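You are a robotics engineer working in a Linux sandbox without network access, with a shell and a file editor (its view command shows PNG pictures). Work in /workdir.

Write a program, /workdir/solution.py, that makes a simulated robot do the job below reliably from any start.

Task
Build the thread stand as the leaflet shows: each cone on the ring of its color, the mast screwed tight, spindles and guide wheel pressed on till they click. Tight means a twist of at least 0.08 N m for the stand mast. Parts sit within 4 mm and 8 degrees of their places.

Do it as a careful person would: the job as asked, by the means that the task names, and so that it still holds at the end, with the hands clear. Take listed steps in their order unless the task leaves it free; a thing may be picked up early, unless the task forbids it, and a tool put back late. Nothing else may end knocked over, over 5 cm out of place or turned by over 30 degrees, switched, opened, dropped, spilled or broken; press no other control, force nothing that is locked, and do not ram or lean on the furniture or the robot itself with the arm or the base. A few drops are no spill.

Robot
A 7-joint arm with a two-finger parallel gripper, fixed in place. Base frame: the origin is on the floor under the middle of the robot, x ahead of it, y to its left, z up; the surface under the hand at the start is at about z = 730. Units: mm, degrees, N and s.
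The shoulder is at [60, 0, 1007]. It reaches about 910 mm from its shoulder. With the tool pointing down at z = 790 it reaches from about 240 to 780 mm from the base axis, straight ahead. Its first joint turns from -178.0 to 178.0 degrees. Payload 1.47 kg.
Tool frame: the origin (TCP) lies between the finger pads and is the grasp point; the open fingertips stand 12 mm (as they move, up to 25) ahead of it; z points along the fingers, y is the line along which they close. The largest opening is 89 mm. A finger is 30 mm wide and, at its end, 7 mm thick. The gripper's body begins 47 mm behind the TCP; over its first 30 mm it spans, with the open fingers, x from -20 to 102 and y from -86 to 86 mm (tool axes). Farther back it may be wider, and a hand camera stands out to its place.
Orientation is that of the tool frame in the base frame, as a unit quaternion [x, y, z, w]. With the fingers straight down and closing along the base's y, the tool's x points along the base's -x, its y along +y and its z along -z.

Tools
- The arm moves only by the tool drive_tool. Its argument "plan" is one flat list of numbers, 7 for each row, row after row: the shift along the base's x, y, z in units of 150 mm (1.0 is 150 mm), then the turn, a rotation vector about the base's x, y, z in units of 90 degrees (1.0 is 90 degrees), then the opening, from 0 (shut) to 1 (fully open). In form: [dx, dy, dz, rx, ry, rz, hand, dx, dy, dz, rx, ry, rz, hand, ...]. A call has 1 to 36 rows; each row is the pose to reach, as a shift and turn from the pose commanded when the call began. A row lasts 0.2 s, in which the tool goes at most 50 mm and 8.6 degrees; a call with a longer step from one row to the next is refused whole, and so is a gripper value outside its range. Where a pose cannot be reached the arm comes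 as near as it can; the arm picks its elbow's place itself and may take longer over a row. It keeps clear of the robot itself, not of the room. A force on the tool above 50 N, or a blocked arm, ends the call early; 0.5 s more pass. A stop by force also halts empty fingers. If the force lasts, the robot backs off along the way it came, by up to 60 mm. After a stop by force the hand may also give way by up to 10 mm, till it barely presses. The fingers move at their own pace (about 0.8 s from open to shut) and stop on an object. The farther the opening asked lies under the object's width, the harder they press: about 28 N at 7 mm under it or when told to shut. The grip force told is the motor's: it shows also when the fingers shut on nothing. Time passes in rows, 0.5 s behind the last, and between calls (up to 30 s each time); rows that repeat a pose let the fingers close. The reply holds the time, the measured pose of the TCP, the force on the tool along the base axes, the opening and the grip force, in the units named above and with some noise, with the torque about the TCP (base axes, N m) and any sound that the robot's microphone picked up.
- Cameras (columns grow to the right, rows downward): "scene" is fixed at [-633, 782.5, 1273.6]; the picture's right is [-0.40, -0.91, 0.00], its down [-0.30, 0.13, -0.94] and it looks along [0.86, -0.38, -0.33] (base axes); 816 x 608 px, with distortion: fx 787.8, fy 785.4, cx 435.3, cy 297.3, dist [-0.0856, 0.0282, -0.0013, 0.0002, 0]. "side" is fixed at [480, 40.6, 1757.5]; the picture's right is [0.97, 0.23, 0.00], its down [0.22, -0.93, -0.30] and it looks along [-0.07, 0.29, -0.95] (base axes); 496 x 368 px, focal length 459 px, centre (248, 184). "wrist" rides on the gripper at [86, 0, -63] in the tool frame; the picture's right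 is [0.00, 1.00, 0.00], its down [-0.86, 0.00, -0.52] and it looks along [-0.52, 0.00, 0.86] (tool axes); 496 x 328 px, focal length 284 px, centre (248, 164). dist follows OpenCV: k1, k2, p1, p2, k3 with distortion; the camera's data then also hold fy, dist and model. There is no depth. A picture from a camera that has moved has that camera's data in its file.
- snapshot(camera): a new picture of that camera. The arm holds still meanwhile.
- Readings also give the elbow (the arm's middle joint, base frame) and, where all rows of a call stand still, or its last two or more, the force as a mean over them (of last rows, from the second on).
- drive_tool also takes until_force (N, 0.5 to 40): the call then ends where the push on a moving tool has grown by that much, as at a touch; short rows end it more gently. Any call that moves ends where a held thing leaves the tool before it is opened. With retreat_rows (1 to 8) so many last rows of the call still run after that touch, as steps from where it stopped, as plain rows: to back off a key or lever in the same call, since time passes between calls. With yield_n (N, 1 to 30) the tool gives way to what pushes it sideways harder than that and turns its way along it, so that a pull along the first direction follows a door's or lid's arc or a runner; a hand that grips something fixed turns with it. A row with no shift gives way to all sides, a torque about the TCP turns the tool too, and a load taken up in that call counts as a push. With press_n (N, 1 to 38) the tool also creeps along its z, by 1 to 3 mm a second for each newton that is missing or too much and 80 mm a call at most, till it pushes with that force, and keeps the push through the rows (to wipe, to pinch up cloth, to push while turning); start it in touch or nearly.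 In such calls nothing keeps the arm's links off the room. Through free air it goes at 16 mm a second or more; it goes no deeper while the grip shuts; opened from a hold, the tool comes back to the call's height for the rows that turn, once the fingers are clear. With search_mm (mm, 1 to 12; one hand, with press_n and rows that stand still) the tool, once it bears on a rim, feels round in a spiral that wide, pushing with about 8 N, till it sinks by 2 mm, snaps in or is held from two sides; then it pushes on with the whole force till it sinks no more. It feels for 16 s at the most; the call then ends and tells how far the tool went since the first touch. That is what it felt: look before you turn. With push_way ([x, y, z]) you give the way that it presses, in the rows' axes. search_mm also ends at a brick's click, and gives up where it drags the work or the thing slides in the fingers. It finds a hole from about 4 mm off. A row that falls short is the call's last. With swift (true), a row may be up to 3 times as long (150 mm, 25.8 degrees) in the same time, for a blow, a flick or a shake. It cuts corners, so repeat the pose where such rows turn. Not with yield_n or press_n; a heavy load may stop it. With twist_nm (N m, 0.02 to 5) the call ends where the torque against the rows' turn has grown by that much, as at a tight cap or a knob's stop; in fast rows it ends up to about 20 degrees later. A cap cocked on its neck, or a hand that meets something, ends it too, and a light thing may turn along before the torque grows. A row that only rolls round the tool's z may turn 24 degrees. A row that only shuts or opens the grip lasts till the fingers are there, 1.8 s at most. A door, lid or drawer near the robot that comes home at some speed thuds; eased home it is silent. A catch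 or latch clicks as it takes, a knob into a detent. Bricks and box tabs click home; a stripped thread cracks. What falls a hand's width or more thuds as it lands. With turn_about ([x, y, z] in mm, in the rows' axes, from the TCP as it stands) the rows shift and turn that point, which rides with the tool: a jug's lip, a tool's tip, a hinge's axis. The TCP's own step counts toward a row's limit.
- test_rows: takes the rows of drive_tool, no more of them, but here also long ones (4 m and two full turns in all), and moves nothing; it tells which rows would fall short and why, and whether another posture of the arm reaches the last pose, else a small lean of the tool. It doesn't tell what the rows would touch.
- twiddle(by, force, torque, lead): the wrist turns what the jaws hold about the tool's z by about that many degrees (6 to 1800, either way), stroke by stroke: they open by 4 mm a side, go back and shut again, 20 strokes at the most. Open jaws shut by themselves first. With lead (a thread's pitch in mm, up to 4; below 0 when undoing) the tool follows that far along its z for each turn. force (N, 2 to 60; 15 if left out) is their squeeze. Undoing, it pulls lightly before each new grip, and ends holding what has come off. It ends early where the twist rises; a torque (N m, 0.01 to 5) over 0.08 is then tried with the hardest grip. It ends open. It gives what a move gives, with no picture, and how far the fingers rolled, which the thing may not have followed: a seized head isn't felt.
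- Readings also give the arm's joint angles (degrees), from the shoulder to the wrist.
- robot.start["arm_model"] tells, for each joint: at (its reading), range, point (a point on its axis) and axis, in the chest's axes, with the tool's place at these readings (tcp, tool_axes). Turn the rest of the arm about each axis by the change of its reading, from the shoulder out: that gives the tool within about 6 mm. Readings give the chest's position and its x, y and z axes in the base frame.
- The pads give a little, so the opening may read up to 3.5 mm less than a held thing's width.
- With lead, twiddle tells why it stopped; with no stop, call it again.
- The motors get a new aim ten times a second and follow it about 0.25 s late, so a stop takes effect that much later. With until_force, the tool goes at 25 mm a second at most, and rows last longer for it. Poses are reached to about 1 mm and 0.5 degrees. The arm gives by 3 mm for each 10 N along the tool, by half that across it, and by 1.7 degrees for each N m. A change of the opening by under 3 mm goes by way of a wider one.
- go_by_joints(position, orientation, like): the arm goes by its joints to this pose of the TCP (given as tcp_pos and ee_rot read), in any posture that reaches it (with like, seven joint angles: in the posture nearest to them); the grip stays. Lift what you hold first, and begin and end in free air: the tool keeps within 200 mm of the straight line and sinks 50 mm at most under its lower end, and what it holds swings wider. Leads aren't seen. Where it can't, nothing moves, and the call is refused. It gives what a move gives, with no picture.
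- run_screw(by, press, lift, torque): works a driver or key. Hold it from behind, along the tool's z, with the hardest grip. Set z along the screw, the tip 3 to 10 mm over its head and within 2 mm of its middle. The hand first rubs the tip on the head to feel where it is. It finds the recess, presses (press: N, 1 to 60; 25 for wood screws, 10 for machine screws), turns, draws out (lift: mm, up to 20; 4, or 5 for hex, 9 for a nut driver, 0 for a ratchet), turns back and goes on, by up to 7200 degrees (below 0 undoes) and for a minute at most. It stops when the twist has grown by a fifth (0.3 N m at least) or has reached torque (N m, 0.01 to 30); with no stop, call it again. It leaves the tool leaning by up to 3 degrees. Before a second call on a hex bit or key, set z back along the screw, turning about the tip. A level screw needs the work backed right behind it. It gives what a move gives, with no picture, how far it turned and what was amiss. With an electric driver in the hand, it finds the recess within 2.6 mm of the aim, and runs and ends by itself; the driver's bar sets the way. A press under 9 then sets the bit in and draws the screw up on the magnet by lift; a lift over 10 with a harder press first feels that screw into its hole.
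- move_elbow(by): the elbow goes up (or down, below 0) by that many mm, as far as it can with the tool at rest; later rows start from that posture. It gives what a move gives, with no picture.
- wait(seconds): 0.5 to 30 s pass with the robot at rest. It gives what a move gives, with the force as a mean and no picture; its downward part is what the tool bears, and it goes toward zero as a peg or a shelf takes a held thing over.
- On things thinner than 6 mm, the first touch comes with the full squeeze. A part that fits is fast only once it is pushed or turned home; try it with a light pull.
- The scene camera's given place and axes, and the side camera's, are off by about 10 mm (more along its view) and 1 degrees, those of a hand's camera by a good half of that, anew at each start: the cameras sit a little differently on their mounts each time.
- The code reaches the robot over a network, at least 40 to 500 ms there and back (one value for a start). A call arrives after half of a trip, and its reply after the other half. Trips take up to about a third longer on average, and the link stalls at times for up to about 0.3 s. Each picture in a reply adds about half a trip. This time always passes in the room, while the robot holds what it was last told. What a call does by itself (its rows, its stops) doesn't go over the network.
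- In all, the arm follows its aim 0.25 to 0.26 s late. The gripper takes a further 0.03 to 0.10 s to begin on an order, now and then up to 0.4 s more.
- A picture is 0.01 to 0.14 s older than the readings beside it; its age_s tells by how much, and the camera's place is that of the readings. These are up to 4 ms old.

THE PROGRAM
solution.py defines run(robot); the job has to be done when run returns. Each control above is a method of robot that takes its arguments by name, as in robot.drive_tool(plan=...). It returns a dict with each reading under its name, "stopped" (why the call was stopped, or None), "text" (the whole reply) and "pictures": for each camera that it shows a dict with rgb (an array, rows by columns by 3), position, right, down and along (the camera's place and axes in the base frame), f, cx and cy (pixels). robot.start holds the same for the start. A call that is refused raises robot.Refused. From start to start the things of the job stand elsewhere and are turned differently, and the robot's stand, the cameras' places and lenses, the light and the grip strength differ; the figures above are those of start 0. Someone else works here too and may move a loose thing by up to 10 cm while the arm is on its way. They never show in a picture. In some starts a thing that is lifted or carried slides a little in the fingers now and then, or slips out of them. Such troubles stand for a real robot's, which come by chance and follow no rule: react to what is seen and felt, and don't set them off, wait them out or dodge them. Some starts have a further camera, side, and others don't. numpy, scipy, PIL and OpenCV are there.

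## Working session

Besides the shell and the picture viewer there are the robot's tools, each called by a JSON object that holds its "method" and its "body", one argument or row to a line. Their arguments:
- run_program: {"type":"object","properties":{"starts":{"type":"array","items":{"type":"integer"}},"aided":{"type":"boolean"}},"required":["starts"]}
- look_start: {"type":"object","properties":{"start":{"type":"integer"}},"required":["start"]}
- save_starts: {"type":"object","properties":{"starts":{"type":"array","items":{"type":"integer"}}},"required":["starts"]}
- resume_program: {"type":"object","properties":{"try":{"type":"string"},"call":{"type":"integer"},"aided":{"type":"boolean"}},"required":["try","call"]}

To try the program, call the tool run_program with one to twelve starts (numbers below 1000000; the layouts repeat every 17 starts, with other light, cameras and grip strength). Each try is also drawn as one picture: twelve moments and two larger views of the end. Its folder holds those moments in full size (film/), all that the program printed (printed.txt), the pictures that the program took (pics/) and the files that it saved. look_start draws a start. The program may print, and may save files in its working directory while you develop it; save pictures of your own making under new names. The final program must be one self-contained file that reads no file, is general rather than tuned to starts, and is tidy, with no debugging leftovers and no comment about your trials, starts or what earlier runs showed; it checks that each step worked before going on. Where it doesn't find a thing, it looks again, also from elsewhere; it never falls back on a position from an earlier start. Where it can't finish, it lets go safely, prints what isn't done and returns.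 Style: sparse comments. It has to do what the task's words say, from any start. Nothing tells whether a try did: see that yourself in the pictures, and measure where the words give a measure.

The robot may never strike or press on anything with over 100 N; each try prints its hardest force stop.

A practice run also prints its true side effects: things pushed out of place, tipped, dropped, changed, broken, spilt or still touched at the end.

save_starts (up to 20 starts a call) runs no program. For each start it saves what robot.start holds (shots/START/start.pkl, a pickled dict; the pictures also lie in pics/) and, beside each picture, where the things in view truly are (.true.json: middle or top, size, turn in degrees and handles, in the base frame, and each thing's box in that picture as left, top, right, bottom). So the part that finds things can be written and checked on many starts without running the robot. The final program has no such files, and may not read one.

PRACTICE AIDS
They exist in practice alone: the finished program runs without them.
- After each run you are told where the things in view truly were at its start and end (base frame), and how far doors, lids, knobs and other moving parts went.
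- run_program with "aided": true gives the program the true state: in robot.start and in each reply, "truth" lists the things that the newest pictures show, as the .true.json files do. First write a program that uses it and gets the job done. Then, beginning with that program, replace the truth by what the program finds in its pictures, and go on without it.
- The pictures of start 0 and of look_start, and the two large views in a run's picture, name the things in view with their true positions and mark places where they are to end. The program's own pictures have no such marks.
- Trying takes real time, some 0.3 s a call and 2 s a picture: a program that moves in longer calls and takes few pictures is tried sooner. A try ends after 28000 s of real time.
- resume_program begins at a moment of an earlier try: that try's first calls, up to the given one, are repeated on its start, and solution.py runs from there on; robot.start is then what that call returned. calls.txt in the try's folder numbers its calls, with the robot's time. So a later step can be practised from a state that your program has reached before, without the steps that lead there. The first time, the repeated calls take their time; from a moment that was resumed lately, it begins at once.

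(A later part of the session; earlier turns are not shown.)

```bash
cd /workdir; cat src/c_pictures.py src/d_bench.py
```

```text
# Hue, its tolerance, and the saturations between which a pixel begins to count.
PAINTS = {"red": (8, 12, 0.38, 0.52), "gold": (41, 12, 0.44, 0.58), "green": (130, 32, 0.18, 0.32),
          "blue": (221, 25, 0.25, 0.42)}


def ramp(value, zero, one):
    return np.clip((value - zero) / (one - zero), 0, 1)


def blur(image, sigma):
    return cv2.GaussianBlur(image, (0, 0), sigma)


def sample(image, pixels):
    """The image at a two-dimensional array of pixel places."""
    return cv2.remap(image, pixels.astype(np.float32), None, cv2.INTER_LINEAR, borderMode=cv2.BORDER_REPLICATE)


def camera_pose(picture):
    axes = np.transpose([picture["right"], picture["down"], picture["along"]])
    return Pose(picture["position"], Rotation.from_matrix(axes).as_matrix())


class View:
    """A picture and the camera's pose; for the hand camera also the hand, which hides some of it."""

    def __init__(self, picture, camera, white=1.0, hand=None, gap=0.0):
        self.camera, self.hand, self.gap = camera, hand, gap
        self.f, self.centre = picture["f"], np.array([picture["cx"], picture["cy"]]) - 0.5
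        self.rgb = (picture["rgb"] / white).astype(np.float32)
        self.size = np.array(self.rgb.shape[1::-1])
        if "dist" in picture:
            lens = np.array([[self.f, 0, self.centre[0]], [0, picture.get("fy", self.f), self.centre[1]], [0, 0, 1]])
            ideal = np.array([[self.f, 0, self.centre[0]], [0, self.f, self.centre[1]], [0, 0, 1]])
            self.rgb = cv2.undistort(self.rgb, lens, np.array(picture["dist"], float), None, ideal)
        self._paints = {}

    def project(self, points):
        local = self.camera.local(points)
        return local[..., :2] / np.maximum(local[..., 2:], 1) * self.f + self.centre

    def rays(self, pixels):
        return np.c_[(pixels - self.centre) / self.f, np.ones(len(pixels))] @ self.camera.R.T

    def normals(self, points, tangents):
        along = unit(self.project(points + 0.1 * tangents) - self.project(points))
        return np.c_[-along[:, 1], along[:, 0]]

    def free(self):
        """1 where the picture shows something other than the hand."""
        mask = np.zeros(self.size[::-1], np.float32)
        mask[3:-3, 3:-3] = 1
        for low, high, _ in hand_boxes(self.gap)[:8] if self.hand is not None else []:
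            corners = np.array(list(itertools.product(*zip(np.subtract(low, 1), np.add(high, 1)))))
            corners[:, 2] = np.maximum(corners[:, 2], -65)
            cv2.fillConvexPoly(mask, cv2.convexHull(self.project(self.hand.at(corners)).astype(np.int32)), 0)
        return mask

    def shows(self, points):
        return sample(self.free, self.project(points)[None])[0] > 0.9

    def free_of(self, things):
        """1 where the picture shows neither the hand nor any of those things."""
        mask = self.free.copy()
        for thing in things:
            if self.camera.local(thing.points)[:, 2].min() > 30:
                cv2.fillConvexPoly(mask, cv2.convexHull(self.project(thing.points).astype(np.int32)), 0)
        return cv2.erode(mask, np.ones((7, 7)))

    def paint(self, colour):
        """How well each pixel has that colour, from 0 to 1."""
        if colour not in self._paints:
            hue, saturation, value = cv2.split(cv2.cvtColor(blur(self.rgb, 0.7), cv2.COLOR_RGB2HSV))
            if colour == "vivid":
                match = np.max([self.paint(each) for each in COLOURS], axis=0)
            elif colour == "dark":
                match = ramp(value / np.percentile(value, 80), 0.72, 0.56) * ramp(saturation, 0.36, 0.24)
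            else:
                middle, spread, low, high = PAINTS[colour]
                match = ramp(abs(wrap(hue - middle)), 1.5 * spread, spread) * ramp(saturation, low, high)
                match *= ramp(value, 20, 40)
            self._paints[colour] = match.astype(np.float32)
        return self._paints[colour]

    def grain(self):
        """The way that edges run at each pixel, as a doubled angle, and how clearly."""
        smooth = blur(self.rgb, 0.8)
        dx, dy = (cv2.Sobel(smooth, -1, *order, scale=1 / 8) for order in ((1, 0), (0, 1)))
        xx, yy, xy = ((a * b).mean(axis=2) for a, b in ((dx, dx), (dy, dy), (dx, dy)))
        return blur(np.dstack([xx - yy, 2 * xy]) / (xx + yy + 9)[..., None], 0.7)

    def agreement(self, colour, outline, shifts):
        """For each shift of an outline: how well the picture bears it out, and how much of it shows."""
        points, tangents, sides = outline
        normals = self.normals(points, tangents)
        pixels = self.project(points + shifts[:, None])
        weights = sample(self.free, pixels)
        doubled = np.c_[normals[:, 0] ** 2 - normals[:, 1] ** 2, 2 * normals.prod(axis=1)]
        score = (sample(self.grain, pixels) * doubled).sum(axis=2)
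        if colour:
            inward = 2 * normals * sides[:, None]
            contrast = sample(self.paint(colour), pixels + inward) - sample(self.paint(colour), pixels - inward)
            score = np.where(abs(sides) == 1, 0.4 * score + 0.6 * contrast, score)
        return (score * weights).sum(axis=1) / len(points), weights.mean(axis=1)

    def edges(self, colour, outline, span):
        """Looks across an outline for edges. Gives the outline's points, normals, edge pixels and weights."""
        points, tangents, sides = outline
        pixels, normals = self.project(points), self.normals(points, tangents)
        offsets = np.arange(-span - 3, span + 3.1, 0.5)
        line = pixels[:, None] + normals[:, None] * offsets[:, None]
        beside = normals[:, None, ::-1] * [1, -1]
        profile = sum(sample(self.rgb, line + k * beside) for k in (-1, 0, 1)) / 3
        slope = np.linalg.norm(gaussian_filter1d(profile, 1.3, axis=1, order=1), axis=2) * 2
        wires = sides == WIRE_SIDE
        if wires.any():
            width = Wheel.WIRE * self.f / norm(points.mean(axis=0) - self.camera.p)
            slope[wires] = gaussian_filter1d(slope[wires], 2 * width + 1, axis=1)
        merit = np.sqrt(slope) * np.exp(-0.5 * (offsets / span) ** 2) * (abs(offsets) <= span)
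        if colour:
            paint = sample(self.paint(colour), line)
            rise = (np.roll(paint, -4, axis=1) - np.roll(paint, 4, axis=1)) * sides[:, None]
            merit *= np.where(abs(sides[:, None]) == 1, np.clip(rise, 0.25, 0.7), 1)
        merit *= (slope >= np.roll(slope, 1, axis=1)) & (slope >= np.roll(slope, -1, axis=1))
        best, rows = np.clip(merit.argmax(axis=1), 1, len(offsets) - 2), np.arange(len(points))
        before, peak, after = (slope[rows, best + k] for k in (-1, 0, 1))
        found = pixels + normals * (offsets[best] + 0.25 * (after - before) / (2 * peak - before - after + 1e-6))[:, None]
        weights = ramp(peak, 3, 14) * (merit.max(axis=1) > 0) * (sample(self.free, found[None])[0] > 0.9)
        keep = (weights > 0) & self.shows(points)
        return points[keep], normals[keep], found[keep], weights[keep]


def visible_outline(shape, pose, view, others=()):
    """The part of a shape's outline that the other things don't hide."""
    points, tangents, sides = shape.outline(pose, view.camera.p)
    lengths = np.linalg.norm(view.camera.p - points, axis=1)
    rays = (view.camera.p - points) / lengths[:, None]
    seen = np.ones(len(points), bool)
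    for other in others:
        along = ((other.middle - points) * rays).sum(axis=1)
        near = np.linalg.norm(points + along[:, None] * rays - other.middle, axis=1) < other.shape.size + 2
        if near.any():
            steps = along[near, None] + np.arange(-other.shape.size, other.shape.size, 3)
            probes = other.pose.local(points[near, None] + rays[near, None] * steps[..., None])
            seen[near] &= ~((other.shape.distance(probes) < 1.5) & (steps > 5)).any(axis=1)
    return points[seen], tangents[seen], sides[seen]


def in_sight(shape, pose, view, others, within):
    """The share of the outline that shows in the view; none if it is farther off than given."""
    if norm(pose.p - view.camera.p) > within or view.camera.local(pose.p)[2] < 60:
        return 0.0
    points = visible_outline(shape, pose, view, others)[0]
    return view.shows(points).sum() / len(shape.outline(pose, view.camera.p)[0]) if len(points) else 0.0


def scan(shape, pose, shifts, views, others=()):
    """How well the views bear out the shape at each shift from the pose, from about 0 to 1."""
    total, weight = np.zeros(len(shifts)), np.zeros(len(shifts))
    for view in views:
        outline = visible_outline(shape, pose, view, others)
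        if len(outline[0]) > 8:
            stride = 1 if len(shifts) == 1 else len(outline[0]) // 50 + 1
            score, share = view.agreement(shape.colour, [part[::stride] for part in outline], shifts)
            unhidden = len(outline[0]) / len(shape.outline(pose, view.camera.p)[0])
            total, weight = total + score * unhidden, weight + share * unhidden
    return total / (weight + 0.15)


def match(shape, pose, views, others=()):
    return float(scan(shape, pose, np.zeros((1, 3)), views, others)[0])


def fit(shape, pose, views, others=(), slack=(8, 8, 8, 15, 15, 15), axes=np.eye(3), spans=(5, 3, 2), about=None):
    """Moves a pose till the outline lies on the edges in the views.

    The slack tells how far the given pose may be off, along and round the given axes.
    """
    start, pivot = pose, shape.middle if about is None else pose.local(about)
    stiffness = np.kron(np.eye(2), axes.T) / np.array(slack, float)[:, None]
    for span in spans:
        found = [(view, *view.edges(shape.colour, outline, span)) for view in views
                 if len((outline := visible_outline(shape, pose, view, others))[0])]
        found = [(view, pose.local(points), *rest) for view, points, *rest in found]
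        for tolerance in np.array([0.8, 0.5, 0.3, 0.25]) * span:
            centre = pose.at(pivot)
            rows = [stiffness]
            misses = [stiffness @ np.r_[start.at(pivot) - centre, turn_between(pose.R, start.R)]]
            for view, local, normals, edges, weights in found:
                points = pose.at(local)
                pixels, depth = view.project(points), view.camera.local(points)[:, 2:]
                miss = ((edges - pixels) * normals).sum(axis=1)
                pull = np.c_[view.f * normals, -((pixels - view.centre) * normals).sum(axis=1)] / depth
                pull = pull @ view.camera.R.T
                trust = np.sqrt(weights) / (1 + (miss / tolerance / 1.5) ** 2) / 1.5
                rows.append(np.c_[pull, np.radians(np.cross(points - centre, pull))] * trust[:, None])
                misses.append(miss * trust)
            step = np.linalg.lstsq(np.vstack(rows), np.concatenate(misses), rcond=None)[0]
            pose = pose.turned(step[3:], centre).shifted(step[:3])
    return pose


def find_rings(view, height, centre, reach):
    """The best place for the base's three rings at that height, and how well they show."""
    cell = 3.0
    line = np.arange(-reach, reach + 1, cell)
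    x, y = np.meshgrid(centre[0] + line, centre[1] + line)
    pixels = view.project(np.dstack([x, y, np.full_like(x, height)]))
    r = np.hypot(*np.mgrid[-15:16, -15:16]) * cell
    ring, white = (r > RING_RADII[0]) & (r < RING_RADII[1]), (r < RING_RADII[0] - 5) | ((r > 40) & (r < 45))
    kernel = (ring / ring.sum() - white / white.sum()).astype(np.float32)
    free = sample(view.free, pixels)
    rings = {colour: cv2.dilate(cv2.filter2D(sample(view.paint(colour), pixels) * free, -1, kernel), None)
             for colour in COLOURS}
    best = -1.0, None
    for yaw in range(0, 360, 4):
        R = turn(Z * yaw)
        scores = [np.roll(rings[colour], -np.round(R @ STATIONS[colour] / cell).astype(int)[1::-1], axis=(0, 1))
                  for colour in COLOURS]
        score = 0.7 * np.mean(scores, axis=0) + 0.3 * np.min(scores, axis=0)
        at = np.unravel_index(blur(score, 1).argmax(), score.shape)
        if score[at] > best[0]:
            best = float(score[at]), Pose([x[at], y[at], height], R)
    return best


def calibrate(views, mount, base, others):
    """Fits the camera's pose on the hand, and the base's place and turn, to the rings in several views."""
    def model(x):
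        camera = mount @ Pose(x[:3], turn(x[3:6]))
        for view in views:
            view.camera = view.hand @ camera
        return camera, base.turned(Z * x[8], base.p).shifted([*x[6:8], 0])

    def misses(x):
        pose = model(x)[1]
        return np.concatenate([((view.project(pose.at(local)) - edges) * normals).sum(axis=1) * weights
                               for view, local, normals, edges, weights in found])

    def residuals(x, scale):
        miss = misses(x)
        return np.r_[np.sign(miss) * scale * np.sqrt(np.log1p((miss / scale) ** 2)), x[:3] / 2, 3 * x[3:6]]

    x = np.zeros(9)
    for span in (12, 6, 3, 2):
        pose = model(x)[1]
        found = [(view, *view.edges(BASE.colour, visible_outline(BASE, pose, view, others), span)) for view in views
                 if in_sight(BASE, pose, view, others, 520) > 0.4]
        found = [(view, pose.local(points), *rest) for view, points, *rest in found]
        x = least_squares(residuals, x, args=(span / 4,), x_scale="jac").x
    return *model(x), float(np.median(abs(misses(x))))


class Thing:
    """A part and the views that show it.

    held, home: its pose in the hand, and on the base once seated. perched: it is on its post, but not home.
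    """

    def __init__(self, shape, pose, score=1.0, views=()):
        self.shape, self.pose, self.score, self.views = shape, pose, score, list(views)
        self.held = self.width = self.home = None
        self.lost = self.perched = self.fastened = self.stayed = False

    @property
    def middle(self):
        return self.pose.at(self.shape.middle)

    @property
    def points(self):
        return self.pose.at(self.shape.balls[:, :3])

    def distance(self, points):
        return self.shape.distance(self.pose.local(points))

    def overlaps(self, others, depth=1.5):
        return any(norm(self.middle - other.middle) < self.shape.size + other.shape.size
                   and min(self.distance(other.points).min(), other.distance(self.points).min()) < -depth
                   for other in others)


def grid(reach, step):
    line = np.arange(-reach, reach + 0.1, step)
    return np.array([[x, y, 0] for y in line for x in line])


def peaks(scores, places, least):
    found = (scores == cv2.dilate(scores, np.ones((9, 9)))) & (scores > least)
    return list(zip(scores[found], places[found]))


def ranked(shape, trials, views, others):
    """Each pose at the best of its shifts, the one that the views bear out best first."""
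    found = []
    for pose, shifts in trials:
        scores = scan(shape, pose, shifts, views, others)
        found.append((scores.max(), pose.shifted(shifts[scores.argmax()])))
    return [pose for _, pose in sorted(found, key=lambda pair: -pair[0])]


def best_views(point, views, count):
    showing = [view for view in views if view.shows(point + grid(12, 12)).mean() > 0.5]
    return sorted(showing, key=lambda view: norm(view.camera.p - point))[:count]


def resting(shape, R, place, floor):
    """The pose with those axes that has its middle over the place and touches the floor."""
    heights, radii = shape.outer.T
    sag = ((heights - shape.height / 2) * R[2, 2] - radii * np.hypot(R[2, 0], R[2, 1])).min()
    return Pose(np.r_[place[:2], floor - sag] - R @ shape.middle, R)


def leaning(lean, yaw):
    return turn(Z * yaw) @ turn(Y * lean)


def reversed_end_for_end(shape, pose):
    return pose @ Pose(Z * shape.height, turn(Y * 180))


class Bench:
    """What is known of the workplace: where the board, base, rack, leaflet and parts are."""

    def __init__(self, base):
        self.base, self.things, self.rack = base, [], None
        self.board = base @ Pose([-20, 0, -BASE_HEIGHT], turn(Z * -90))
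        self.leaflet = self.board @ Pose([0, 165, -6], turn(X * LEAFLET_SLOPE))

    def locate_fixtures(self, views):
        self.board = self._locate(BOARD, self.board, views, grid(120, 5), (0, -3, 3))
        shifts = np.array([[x, y, 0] for x in range(-120, 121, 5) for y in range(-30, 91, 3)])
        self.leaflet = self._locate(LEAFLET, self.leaflet, views, shifts, range(-10, 11, 2))

    def _locate(self, drawing, guess, views, shifts, yaws):
        trials = [(guess.turned(Z * yaw, guess.p), shifts @ self.board.R.T) for yaw in yaws]
        return fit(drawing, ranked(drawing, trials, views, ())[0], views, slack=(9, 9, 0.01, 0.01, 0.01, 3))

    def locate_rack(self):
        feet = np.array([thing.pose.p for thing in self.loose(SPINDLE) if thing.pose.tilt < 9])
        if self.rack is None and len(feet) == 3:
            self.rack = Pose(feet.mean(axis=0), frame(Z, feet[1] - feet[0]))

    def move_base(self, base):
        self.base = base
        for thing in self.seated():
            thing.pose = base @ thing.home

    def others(self, *but):
        return [thing for thing in self.things if not thing.lost and thing not in but]

    def loose(self, shape=None):
        return [thing for thing in self.others() if thing.home is None and shape in (None, thing.shape)]

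    def seated(self):
        return [thing for thing in self.things if thing.home is not None]

    def missing(self, shape):
        return COUNTS[shape] - sum(thing.shape is shape for thing in self.others())

    def floor(self, points, margin=0.0):
        """The height of the table, board, rack or base under each point."""
        top = self.board.p[2]
        on_board = (np.abs(self.board.local(points)[..., :2]) < BOARD_HALF + margin).all(axis=-1)
        height = np.where(on_board, top, top - BOARD_HEIGHT)
        if self.rack is not None:
            inside = np.abs(self.rack.local(points)[..., :2]) < RACK_HALF + 2 * margin
            height = np.where(inside.all(axis=-1), top + RACK_HEIGHT, height)
        radius = np.linalg.norm((points - self.base.p)[..., :2], axis=-1)
        return np.where(radius < BASE_RADIUS + 2 * margin, self.base.p[2], height)

    def standing_height(self, shape, points):
        """The height of an upright part's foot; a spindle only stands with its pin in the rack or the base."""
        if shape is SPINDLE:
            return np.maximum(self.floor(points), self.board.p[2] + RACK_HEIGHT) - SPINDLE_PIN
        return self.floor(points)

    def on_base(self, thing):
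        return np.linalg.norm((thing.points - self.base.p)[:, :2], axis=1).min() < BASE_RADIUS - 10

    def on_table(self, points):
        place, card = self.board.local(points), self.leaflet.local(points)
        behind_leaflet = (np.abs(card[..., 0]) < LEAFLET_HALF) & (card[..., 2] < 0)
        return (np.abs(place[..., :2] - [0, 60]) < [560, 330]).all(axis=-1) & ~behind_leaflet

    def hints(self, shape, views, centre, reach, axis):
        """Places for the middle of the shape that are worth a closer look, with their scores."""
        step, tile = 3, 24
        count = int(np.ceil(2 * reach / step / tile))
        line = (np.arange(count * tile) - count * tile / 2) * step
        places = np.dstack([*np.meshgrid(line, line), np.zeros((len(line), len(line)))]) + centre
        places[..., 2] = self.standing_height(shape, places) if axis[2] > 0.5 else self.floor(places)
        places[..., 2] += shape.height / 2 if axis[2] > 0.5 else shape.radius
        if shape.colour:
            pixels = [view.project(places) for view in views]
            free = [sample(view.free, at) for view, at in zip(views, pixels)]
            total = sum(sample(view.paint(shape.colour), at) * shown for view, at, shown in zip(views, pixels, free))
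            scores = blur(total / (sum(free) + 0.3), shape.radius / step / 2)
        else:
            scores = np.zeros(places.shape[:2], np.float32)
            for i, j in itertools.product(range(0, len(line), tile), repeat=2):
                block = places[i:i + tile, j:j + tile].reshape(-1, 3)
                middle, R = block.mean(axis=0), frame(axis)
                if self.on_table(block).any():
                    near = sorted(views, key=lambda view: norm(view.camera.p - middle))[:5]
                    tried = Pose(middle - R @ shape.middle, R)
                    scores[i:i + tile, j:j + tile] = scan(shape, tried, block - middle, near).reshape(tile, tile)
        scores *= self.on_table(places) & (np.linalg.norm((places - self.base.p)[..., :2], axis=-1) > 14)
        return peaks(scores, places, 0.15)

    def blots(self, shape, views, centre, reach):
        """Places at any height that have the shape's paint or black in all views, with their scores."""
        step, (low, high) = 3, shape.marked
        line = np.arange(-reach, reach + 1, step)
        places = np.dstack([*np.meshgrid(line, line), np.zeros((len(line), len(line)))]) + centre
        floor, width = self.floor(places), 2 * shape.radius_at((low + high) / 2)
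        alike = [other for other in self.others() if other.shape.mark == shape.mark]
        masks = [view.free_of(alike) for view in views]
        patch = np.ones([int(width / step) + 5] * 2)
        heights, layers = self.board.p[2] + np.arange(-6, 115, 6), []
        for places[..., 2] in heights:
            pixels = [view.project(places) for view in views]
            free = [sample(mask, at) for mask, at in zip(masks, pixels)]
            total = sum(sample(view.paint(shape.mark), at) * shown for view, at, shown in zip(views, pixels, free))
            narrow = cv2.morphologyEx(total / (sum(free) + 0.7), cv2.MORPH_TOPHAT, patch) * (places[..., 2] > floor)
            layers.append(blur(narrow, width / step / 4) * np.sqrt(abs(blur(narrow, max(high - low, width) / step / 4))))
        places[..., 2] = heights[np.argmax(layers, axis=0)]
        return peaks(np.max(layers, axis=0) * self.on_table(places), places, 0.06)

    def tumbled(self, shape, place, views, others):
        """The likeliest poses, of any tilt, that have the shape's paint or black at the place."""
        views, (low, high) = best_views(place, views, 3), shape.marked
        others = [other for other in others if norm(other.middle - place) < 200]
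        shifts = np.vstack([grid(3 if shape.black else 9, 3) + Z * lift for lift in range(-12, 13, 4)])
        poses = [Pose(place - axis * (low + high) / 2, frame(axis)) for axis in sphere(np.clip(330 / shape.size, 4, 14))]
        poses = [pose for pose in poses if self.afloat(Thing(shape, pose), ()) > -20]
        poses = ranked(shape, [(pose, shifts) for pose in poses], views, others)[:5]
        poses += [reversed_end_for_end(shape, pose) for pose in poses]
        poses = [pose @ Pose(R=turn(Z * spin)) for pose in poses for spin in (range(0, 60, 10) if shape is WHEEL else [0])]
        slides = np.arange(-0.4, 0.4, 0.015) * (high - low)
        return ranked(shape, [(pose, np.outer(slides, pose.axis)) for pose in poses], views, others)[:3]

    def examine(self, shape, place, views, others, guesses=()):
        """The shape in the posture near that place, or near one of the guesses, that the views bear out best."""
        views = best_views(place, views, 4)
        others = [other for other in others if norm(other.middle - place) < 200]
        shifts = grid(max(9, min(shape.size * 0.4, 21)) // 3 * 3, 3)
        postures = [(0, yaw) for yaw in (range(0, 60, 10) if shape is WHEEL else [0])]
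        for lean in shape.leans:
            step = 360 if lean == 180 else 45 if lean < 45 else 6 if shape.size > 60 else 20
            postures += [(lean, yaw) for yaw in range(0, 360, step)]
        floors = np.unique(self.floor(place + circle(0, min(shape.size, 25), 8)[0]))
        trials = [(resting(shape, leaning(lean, yaw), place, floor), shifts) for lean, yaw in postures
                  for floor in ([self.standing_height(shape, place)] if shape is SPINDLE and lean == 0 else floors)]
        poses = ranked(shape, trials, views, others)
        poses = [pose for pose in poses if not Thing(shape, pose).overlaps(others, 4)] or poses
        poses = [*poses[:3], *[pose for pose in poses[3:] if pose.tilt < 1][:len(floors)], *guesses]
        found = [self.refine(shape, pose, views, others) for pose in poses]
        best = max(found, key=lambda thing: thing.score)
        if shape not in (PAD, WHEEL):
            found.append(self.refine(shape, reversed_end_for_end(shape, best.pose), views, others))
        return max(found, key=lambda thing: thing.score + 0.02 * (thing.pose.tilt < 1) - thing.overlaps(others))

    def afloat(self, thing, others):
        """How far a thing is from resting on the floor or on another; below 0 if it is sunk in the floor."""
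        points = thing.points
        gap = (points[:, 2] - BALL - self.floor(points)).min()
        gap += SPINDLE_PIN * (thing.shape is SPINDLE and thing.pose.tilt < 9)
        return min([gap] + [max(other.distance(points).min() - BALL, 2) for other in others])

    def refine(self, shape, pose, views, others):
        """The thing that the views show near that pose, laid flat on the floor where it nearly is."""
        pose = fit(shape, pose, views, others, slack=(8, 8, 4, 15, 15, 15))
        if shape is PAD and pose.tilt > 100:
            pose = reversed_end_for_end(shape, pose)
        middle, standing = pose.at(shape.middle), shape is SPINDLE and pose.tilt < 9
        afloat = self.afloat(Thing(shape, pose), others)
        score = match(shape, pose, views, others) - np.clip(0.04 * (abs(afloat) - 1.5), 0, 0.15)
        for lean in [0] + [lean for lean in shape.leans if lean > 80]:
            if abs(pose.tilt - lean) < 9:
                axis = leaning(lean, bearing(pose.axis))[:, 2]
                floor = self.standing_height(shape, middle) if standing else self.floor(middle)
                flat = resting(shape, frame(axis, pose.R[:, 0]), middle, floor)
                flat = fit(shape, flat, views, others, slack=(8, 8, 0.01, 0.01, 0.01, 15), spans=(3, 2))
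                if (flat_score := match(shape, flat, views, others)) > score - 0.06:
                    pose, score = flat, flat_score
        if shape.black and views:
            core = pose.at(segment(*np.outer(shape.black, Z), 4)[0])
            dark = max((sample(view.paint("dark"), view.project(core)[None]) * view.shows(core)).mean() for view in views)
            score *= ramp(dark, 0.1, 0.5)
        return Thing(shape, pose, score, views)

    def search(self, shape, views, centre, reach, fallen=False):
        """Things of that shape that aren't known yet, the clearest first."""
        known, found, wanted = self.others(), [], self.missing(shape)
        if fallen and shape.mark:
            hints = self.blots(shape, views, centre, reach)
        else:
            axes = [Z, *heading(np.arange(0, 180, 45))] if fallen and shape.leans else [Z]
            hints = [hint for axis in axes for hint in self.hints(shape, views, centre, reach, axis)]
        places = [place for _, place in sorted(hints, key=lambda pair: -pair[0])
                  if all(other.distance(place) > 2 for other in known)]
        for place in places:
            clear = [thing for thing in found if thing.score > 0.5 and not thing.overlaps(known)]
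            if len(found) == 2 * wanted + 4 or (fallen and len(clear) == wanted):
                break
            if all(thing.distance(place) > 2 or thing.score < 0.5 for thing in found):
                guesses = self.tumbled(shape, place, views, known) if fallen else []
                place = guesses[0].at(shape.middle) if guesses and shape.black else place
                found.append(self.examine(shape, place, views, known, guesses))
        kept = []
        for thing in sorted(found, key=lambda thing: -thing.score):
            if not thing.overlaps(known + kept):
                kept.append(thing)
        return kept
```

```bash
cd /workdir; cat src/e_plans.py
```

```text
DOWN = np.diag([-1.0, 1, -1])
POLE_PLACE, POLE_RADIUS, FOREARM_RADIUS = (-105.0, 204.0), 40.0, 60.0
# In the board's frame: the table's backboard along y, and the wall along x.
BACKBOARD, WALL = 405.0, 560.0
Hold = collections.namedtuple("Hold", "cost pose width")
Grasp = collections.namedtuple("Grasp", "cost tool width opening")


def from_pole(points):
    return np.hypot(points[..., 0] - POLE_PLACE[0], points[..., 1] - POLE_PLACE[1]) - POLE_RADIUS


def forearm(joint_points):
    wrist, elbow = joint_points[:, 4:5], joint_points[:, 3:4]
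    return wrist + np.array([[0], [0.2], [0.4]]) * (elbow - wrist)


class Room:
    """The room beside each point, for whatever comes to it straight from above."""

    CELL, SPAN = 2.0, np.array([700, 500])
    LEVELS = np.r_[-11:39:2, 39:320:5]

    def __init__(self, bench, things, ceiling=-99):
        self.bench = bench
        x, y = np.meshgrid(*(np.arange(-span, span + 1, self.CELL) for span in self.SPAN))
        cells = bench.board.at(np.dstack([x, y, np.zeros_like(x)]))
        along, behind, _ = np.moveaxis((cells - bench.leaflet.p) @ frame(Z, bench.leaflet.R[:, 0]), -1, 0)
        slope = np.radians(LEAFLET_SLOPE)
        card = np.minimum(behind * np.tan(slope), LEAFLET_LENGTH * np.sin(slope))
        heights = np.maximum(np.where((abs(along) < LEAFLET_HALF + 4) & (behind > -4), card, -99), ceiling)
        heights[y > BACKBOARD], heights[x > WALL] = 300, np.inf
        for points in [bench.base.at(STUD)] + [thing.points for thing in things]:
            points = bench.board.local(points)
            np.maximum.at(heights, self._cells(points), points[:, 2] + BALL)
        self.sides = np.empty((len(self.LEVELS), *heights.shape), np.uint8)
        for sides, level in zip(self.sides, self.LEVELS):
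            cells_apart = cv2.distanceTransform((heights < level).astype(np.uint8), cv2.DIST_L2, 5)
            sides[:] = np.minimum(cells_apart, 127) * self.CELL + 0.5

    def _cells(self, points):
        index = np.round((np.clip(points[..., :2], -self.SPAN, self.SPAN) + self.SPAN) / self.CELL).astype(int)
        return index[..., 1], index[..., 0]

    def clearance(self, points, radii, under=2.0, pole=True):
        """The least room beside each row of balls, with so much kept free under them."""
        local = self.bench.board.local(points)
        layers = np.maximum(np.searchsorted(self.LEVELS, local[..., 2] - radii - under, "right") - 1, 0)
        sides = self.sides[(layers, *self._cells(local))] - BALL
        if pole:
            sides = np.minimum(sides, from_pole(points))
        over_floor = points[..., 2] - radii - self.bench.floor(points, under)
        return np.where(over_floor.min(axis=-1) > 0.6 * under, (sides - radii).min(axis=-1), -BALL)

    def crowding(self, tools, gap, under=2.0):
        """What the lack of room costs for the hand at each pose; infinite where it doesn't fit."""
        balls = hand_balls(round(gap))
        clear = self.clearance(tools.at(balls[:, :3]), balls[:, 3], under)
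        return np.where(clear > 1.5, np.maximum(14 / np.maximum(clear, 1.5) - 1, 0), np.inf)

    def arm_clearance(self, joint_points):
        """The room beside the forearm; the robot itself steers it past its own pole."""
        return self.clearance(forearm(joint_points), FOREARM_RADIUS, under=10, pole=False)


@functools.lru_cache(maxsize=None)
def holds(shape, fine):
    """The ways a part can lie between the fingers, as its pose in the tool's frame, the best first."""
    found, heights = [], np.linspace(0, shape.height, 200)
    depths, asides = ((14, 8, 5, 3, 1.5), (0, 6, -6, 11, -11)) if fine else ((14, 8, 3), (0, 10, -10))
    for lean, (rank, grip), depth, aside in itertools.product(
            range(-150, 151, 5 if fine else 15), enumerate(shape.grips), depths, asides):
        R = turn(Y * lean) @ DOWN
        axis = np.outer(heights - grip, R[:, 2]) + [aside, 0, -depth]
        width = 2 * shape.radius_at(heights[(abs(axis[:, 0]) < 15) & (axis[:, 2] < 0) & (axis[:, 2] > -40)]).max()
        pose = Pose([aside, 0, fingertip(width) - depth] - R[:, 2] * grip, R)
        cost = abs(lean) / 15 + 1.5 * (lean != 0) + 0.5 * rank + 3 / depth + abs(aside) / 7
        found.append(Hold(cost + (0 if pitch_shows(shape, pose) else 5), pose, width))
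    return sorted(found, key=lambda hold: hold.cost)


def spins(pose, step):
    return pose @ Pose(R=turn(np.outer(np.arange(0, 360, step), Z)))


def opening_for(width, spare=18):
    return min(width + spare, FULL_OPENING)


def cheapest(costs, choices):
    index = int(np.argmin(costs))
    return float(costs[index]), choices[index]


class Planner:
    """Chooses where the hand goes to look, grip, seat and set down, and its way there."""

    def __init__(self, arm, bench):
        self.arm, self.bench = arm, bench
        self.ceiling, self.barred, self.used_spots, self._rooms = MAST.height + 10, [], [], {}

    def bar(self, tool, reach):
        """Rules out poses over and under this one, to within so many mm and degrees."""
        self.barred.append((tool, reach))

    def room(self, *without):
        things = self.bench.others(*without)
        key = np.concatenate([[self.ceiling], self.bench.leaflet.p] + [thing.pose.p for thing in things]).tobytes()
        if key not in self._rooms:
            self._rooms = {**dict(list(self._rooms.items())[-1:]), key: Room(self.bench, things, self.ceiling)}
        return self._rooms[key]

    def may_fit(self, tools, gap):
        """A quick test that rules out poses in which the hand is in the floor or far out of reach."""
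        corners = tools.at(hand_corners(round(gap)))
        return (corners[..., 2] > self.bench.floor(corners)).all(axis=1) & self.arm.chain.may_reach(tools)

    def strain(self, tools, room, costs, lift=0.0):
        """Adds what the arm's posture costs; infinite where a pose, or one so much above it, is out of reach."""
        costs = np.array(costs, float)
        for tool, reach in self.barred if len(costs) else ():
            apart = np.c_[(tools.p - tool.p)[:, :2], turn_between(tool.R, tools.R)]
            costs[np.linalg.norm(apart, axis=1) < reach] = np.inf
        if len(open_ones := np.flatnonzero(np.isfinite(costs))):
            tools = tools[open_ones]
            joints, points, reached = self.arm.chain.solve(tools)
            beside_pole = from_pole(forearm(points)).min(axis=1) - FOREARM_RADIUS
            reached &= (room.arm_clearance(points) > 10) & (beside_pole > 0)
            if lift and reached.any():
                _, points, reached_above = self.arm.chain.solve(tools.shifted(Z * lift))
                reached &= reached_above & (room.arm_clearance(points) > 10)
            awkward = ramp(abs(joints[:, 6]), 120, 165) + 2 * ramp(abs(joints[:, 5]), 25, 0) + ramp(joints[:, 3], 55, 38)
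            awkward += 3 * ramp(beside_pole, 50, 0)
            travel = np.abs(joints - self.arm.joints).max(axis=1) / 150
            costs[open_ones] += np.where(reached, angle(tools.axis, -Z) / 40 + awkward + travel, np.inf)
        return costs

    def viewpoint(self, point, distance, mount, carried, yaw=None):
        """A pose from which the hand camera shows the point from about that distance."""
        outward = unit((point - self.arm.chain.shoulder) * [1, 1, 0])
        tools, costs = [], []
        for tilt, spin, extra in itertools.product(range(0, 51, 10), range(-150, 151, 30), (0, 50, 100, 170)):
            R = turn(np.cross(outward, Z) * tilt) @ turn(Z * (bearing(outward) + 180 + spin)) @ DOWN
            ray = R @ mount.R @ unit(np.array([0, -0.2, 1]))
            tools.append(Pose(point - ray * (distance + extra) - R @ mount.p, R))
            costs.append(angle(ray, -Z) / 20 + extra / 25 + (0 if yaw is None else abs(spin - yaw) / 15))
        tools, room, balls = Pose.batch(tools), self.room(*carried), self.moving_balls(carried)
        clear = room.clearance(tools.at(balls[:, :3]), balls[:, 3], under=20)
        return cheapest(self.strain(tools, room, np.where(clear > 20, costs, np.inf)), tools)

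    def grasp(self, thing, purposes, without=(), fine=False):
        """The best grasp for the first purpose that can be served; a purpose gives a cost for a hold."""
        around, whole = self.room(thing, *without), self.room(*without)
        turns, under = spins(Pose(thing.pose.p, frame(thing.pose.axis, Z)), 15), 1.0 if fine else 2.0

        @functools.lru_cache(maxsize=None)
        def best_with(hold):
            tools = turns @ hold.pose.inverse()
            tools = tools[self.may_fit(tools, hold.width)]
            costs = around.crowding(tools, hold.width, under)
            tools, costs = tools[np.isfinite(costs)], costs[np.isfinite(costs)]
            if not len(tools):
                return None
            openings = [opening_for(hold.width, spare) for spare in (18, 10)]
            open_costs = np.array([around.crowding(tools, gap, under) + 0.3 * whole.crowding(tools, gap, under) + extra
                                   for gap, extra in zip(openings, (0, 0.6))])
            costs = self.strain(tools, around, (costs + open_costs.min(axis=0)) / 2, lift=40)
            index = costs.argmin()
            return Grasp(hold.cost + costs[index], tools[index], hold.width, openings[open_costs[:, index].argmin()])

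        for purpose in purposes:
            least, best, failures = np.inf, None, collections.Counter()
            for hold in holds(thing.shape, fine):
                lean = round(hold.pose.axis[0], 3), round(hold.pose.axis[2], 3)
                if hold.cost + 2 < least and failures[lean] < 6 and (grasp := best_with(hold)) and grasp.cost < least:
                    cost = grasp.cost + purpose(hold)
                    failures[lean] += np.isinf(cost)
                    if cost < least:
                        least, best = cost, grasp._replace(cost=cost)
            if best:
                return best
        return None

    def hover(self, grasp):
        """A pose short of the grasp from which the camera shows the part well."""
        tools = Pose.batch([grasp.tool.shifted(Z * up - grasp.tool.axis * back)
                            for back, up in ((75, 0), (65, 25), (50, 55), (25, 85), (0, 110))])
        room = self.room()
        return cheapest(self.strain(tools, room, room.crowding(tools, grasp.opening, 12) + range(len(tools))), tools)

    def seating(self, thing, held, width, seat):
        """The cost of seating a part so held, its turn about its post, and how far over its home it is let go."""
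        room, period = self.room(thing), thing.shape.period
        tools = spins(self.bench.base @ seat.home, period) @ held.inverse()
        costs = self.strain(tools, room, np.zeros(len(tools)), lift=seat.entry + 45)
        best = np.inf, 0, 0
        for drop in range(0, seat.drop + 1, 3):
            usable = np.flatnonzero(costs + drop / 40 < best[0])
            if len(usable):
                lifted = tools[usable].shifted(Z * drop)
                crowding = room.crowding(lifted, width) + room.crowding(lifted, opening_for(width, 14))
                cost, index = cheapest(costs[usable] + crowding / 2 + drop / 40, usable)
                best = min(best, (cost, index * period, drop))
        return best

    def free_spots(self, thing):
        """Roomy places on the board, within easy reach and away from those that were used lately."""
        room, reach = self.room(thing), BOARD_HALF - max(thing.shape.radius + 12, 40)
        local = grid(BOARD_HALF[0], 15)
        spots = self.bench.board.at(local[(np.abs(local[:, :2]) < reach).all(axis=1)])
        spots = spots[self.bench.floor(spots, thing.shape.size / 2 + 8) < self.bench.board.p[2] + 1]
        free = room.clearance(spots[:, None] + Z * 5, 0.0)
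        merit = np.minimum(free, 90) - np.maximum(abs(np.linalg.norm(spots[:, :2], axis=1) - 550) - 80, 0) / 2
        chosen = []
        for index in np.argsort(-merit):
            if len(chosen) < 6 and free[index] > thing.shape.radius + 10 and all(
                    norm((spots[index] - spot)[:2]) > 50 for spot in chosen + self.used_spots[-2:]):
                chosen.append(spots[index])
        return chosen

    def setting_down(self, thing, held, width, upright, highest=6):
        """The cost of setting a held part down on the board, upright or lying with its top toward the robot."""
        shape, room = thing.shape, self.room(thing)
        leans = [lean for lean in shape.leans if 80 < lean < 100]
        if shape is SPINDLE if upright else not leans:
            return np.inf, None
        poses, costs = [], []
        for (rank, spot), yaw in itertools.product(enumerate(self.free_spots(thing)), range(0, 360, 15)):
            for lean in [0] if upright else [leans[0], -leans[0]]:
                poses.append(resting(shape, leaning(lean, yaw), spot, spot[2]))
                costs.append(rank / 4 + (0 if upright else angle(poses[-1].axis, -spot * [1, 1, 0]) / 25))
        if not poses:
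            return np.inf, None
        poses, costs = Pose.batch(poses), np.array(costs)
        costs[room.clearance(poses.shifted(Z * 2).at(shape.balls[::3, :3]), BALL) < 8] = np.inf
        for drop in range(0, highest + 1, 3):
            tools = poses.shifted(Z * drop) @ held.inverse()
            usable = np.isfinite(costs) & self.may_fit(tools, width)
            if usable.any():
                crowding = room.crowding(tools[usable], width) + room.crowding(tools[usable], opening_for(width))
                cost, tool = cheapest(self.strain(tools[usable], room, costs[usable] + crowding / 2, 40), tools[usable])
                if np.isfinite(cost):
                    return cost + drop, tool
        return np.inf, None

    def rakings(self, thing):
        """Ways to draw a thing to more room with the shut fingertips: by its hole, from behind, or by its top."""
        shape, points, ways = thing.shape, thing.points, heading(np.arange(0, 360, 15))
        paths = points + Z * 2.5 + (np.arange(8, 41, 8)[:, None, None] * ways)[:, :, None]
        free = self.room(thing).clearance(paths, BALL, under=0)
        merits = np.minimum(free, 3).sum(axis=0) + np.minimum(free[-1], 60) / 4
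        merits += 10 * self.bench.on_base(thing) * ways @ unit(thing.middle - self.bench.base.p)
        ways = ways[np.argsort(-merits)[:6]]
        hole = thing.pose.at(Z * shape.height * (thing.pose.tilt < 90))
        top = points[points[:, 2] > points[:, 2].max() - 1].mean(axis=0) + Z * BALL
        tries = [(hole, way, True, 45) for way in ways if shape.height < 50 and abs(thing.pose.axis[2]) > 0.7]
        tries += [(points[np.argmax(points @ (0.3 * Z - way))] - way * back - Z * 4, way, False, 0)
                  for way in ways for back in (12, 20)]
        tries += [(spot, way, True, 0) for way in ways for spot in (top, *(top + circle(0, shape.radius * 0.6, 4)[0]))]
        return filter(None, (self._raking(thing, *each) for each in tries))

    def _raking(self, thing, spot, way, pressing, roll):
        room = self.room(thing)
        R = np.array([leaning(tilt, bearing(way) + yaw) @ turn(Z * spin) @ DOWN for tilt, yaw, spin
                      in itertools.product(range(30 * bool(roll), 61, 15), range(0, 360, 15), range(roll, 360, 90))])
        lowest = R @ (np.sign(-R[:, 2].round(3)) * [15, 7, 0] + Z * fingertip(0))[..., None]
        tools = Pose(spot - lowest[..., 0], R)
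        costs = self.strain(tools, room, (room if pressing else self.room()).crowding(tools, 0), lift=40)
        tools, costs = tools[np.isfinite(costs)], costs[np.isfinite(costs)]
        for shift in np.outer((45, 28) if len(costs) else (), way):
            along = costs + sum(room.crowding(tools.shifted(shift * share), 0) for share in (0.3, 0.6, 1))
            cost, tool = cheapest(self.strain(tools.shifted(shift), room, along), tools)
            if np.isfinite(cost):
                return tool, shift, pressing
        return None

    def moving_balls(self, carried):
        balls = [hand_balls(round(max(self.arm.gap, self.arm.opening)))]
        balls += [np.c_[thing.held.at(thing.shape.balls[::2, :3]), thing.shape.balls[::2, 3]] for thing in carried]
        return np.vstack(balls)

    def route(self, goal, carried):
        """Poses that rise, swing by the joints and come straight down on the goal, and the room that they leave."""
        chain, room, balls = self.arm.chain, self.room(*carried), self.moving_balls(carried)
        rises, legs = np.arange(0, 301, 20), []
        for end in (self.arm.aim, goal):
            joints, points, reached = chain.solve(Pose.batch([end.shifted(Z * rise) for rise in rises]))
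            reached &= room.arm_clearance(points) > 5
            count = len(rises) if reached[1:].all() else reached[1:].argmin() + 1
            legs.append((joints[:count], (end.at(balls[:, :3])[:, 2] - balls[:, 3]).min() + rises[:count]))
        legs[0][0][:, 6] = self.arm.joints[6] + wrap(legs[0][0][:, 6] - self.arm.joints[6])
        lowest = max(lows[0] for _, lows in legs)
        if norm((goal.p - self.arm.aim.p)[:2]) > 90:
            lowest = max(lowest, self.bench.board.p[2] + CONES["blue"].height + 20)
        best = -np.inf, None
        for arch, level in itertools.product((0, 7, 16), lowest + np.arange(0, 241, 24)):
            up, down = (min(np.searchsorted(lows, level - 0.1), len(lows) - 1) for _, lows in legs)
            tools, points = self._swing(legs[0][0][up], legs[1][0][down], arch)
            clear = min(room.clearance(tools.at(balls[:, :3]), balls[:, 3], under=12).min(),
                        room.arm_clearance(points).min())
            if clear > best[0]:
                start, end = self.arm.aim.shifted(Z * rises[up]), goal.shifted(Z * rises[down])
                rows = (straight(self.arm.aim, start) + [start]) * bool(up) + list(tools)[3:-1:3]
                best = clear, rows + [end] + ([end] + straight(end, goal)) * bool(down) + [goal]
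            if clear > 18:
                break
        return best

    def _swing(self, first, last, arch):
        """Poses a third of a row apart between two postures, with the arm raised by the arch midway."""
        def postures(shares):
            raised = arch * np.sin(np.pi * shares) ** 0.7
            return first + np.outer(shares, last - first) + np.outer(raised, [0, -1, 0, 0, 0, 1, 0])

        shares = np.linspace(0, 0.9999, 60)
        tools = self.arm.chain.forward(postures(shares))[0]
        turns = Rotation.from_matrix(tools.R[1:] @ tools.R[:-1].transpose(0, 2, 1)).magnitude()
        steps = np.maximum(np.linalg.norm(np.diff(tools.p, axis=0), axis=1) / 43, np.degrees(turns) / 7.5)
        rows = np.r_[0, np.cumsum(steps + 1e-6)]
        shares = np.interp(np.linspace(0, rows[-1], 3 * int(rows[-1]) + 4), rows, shares)
        return self.arm.chain.forward(postures(shares))[::2]
```

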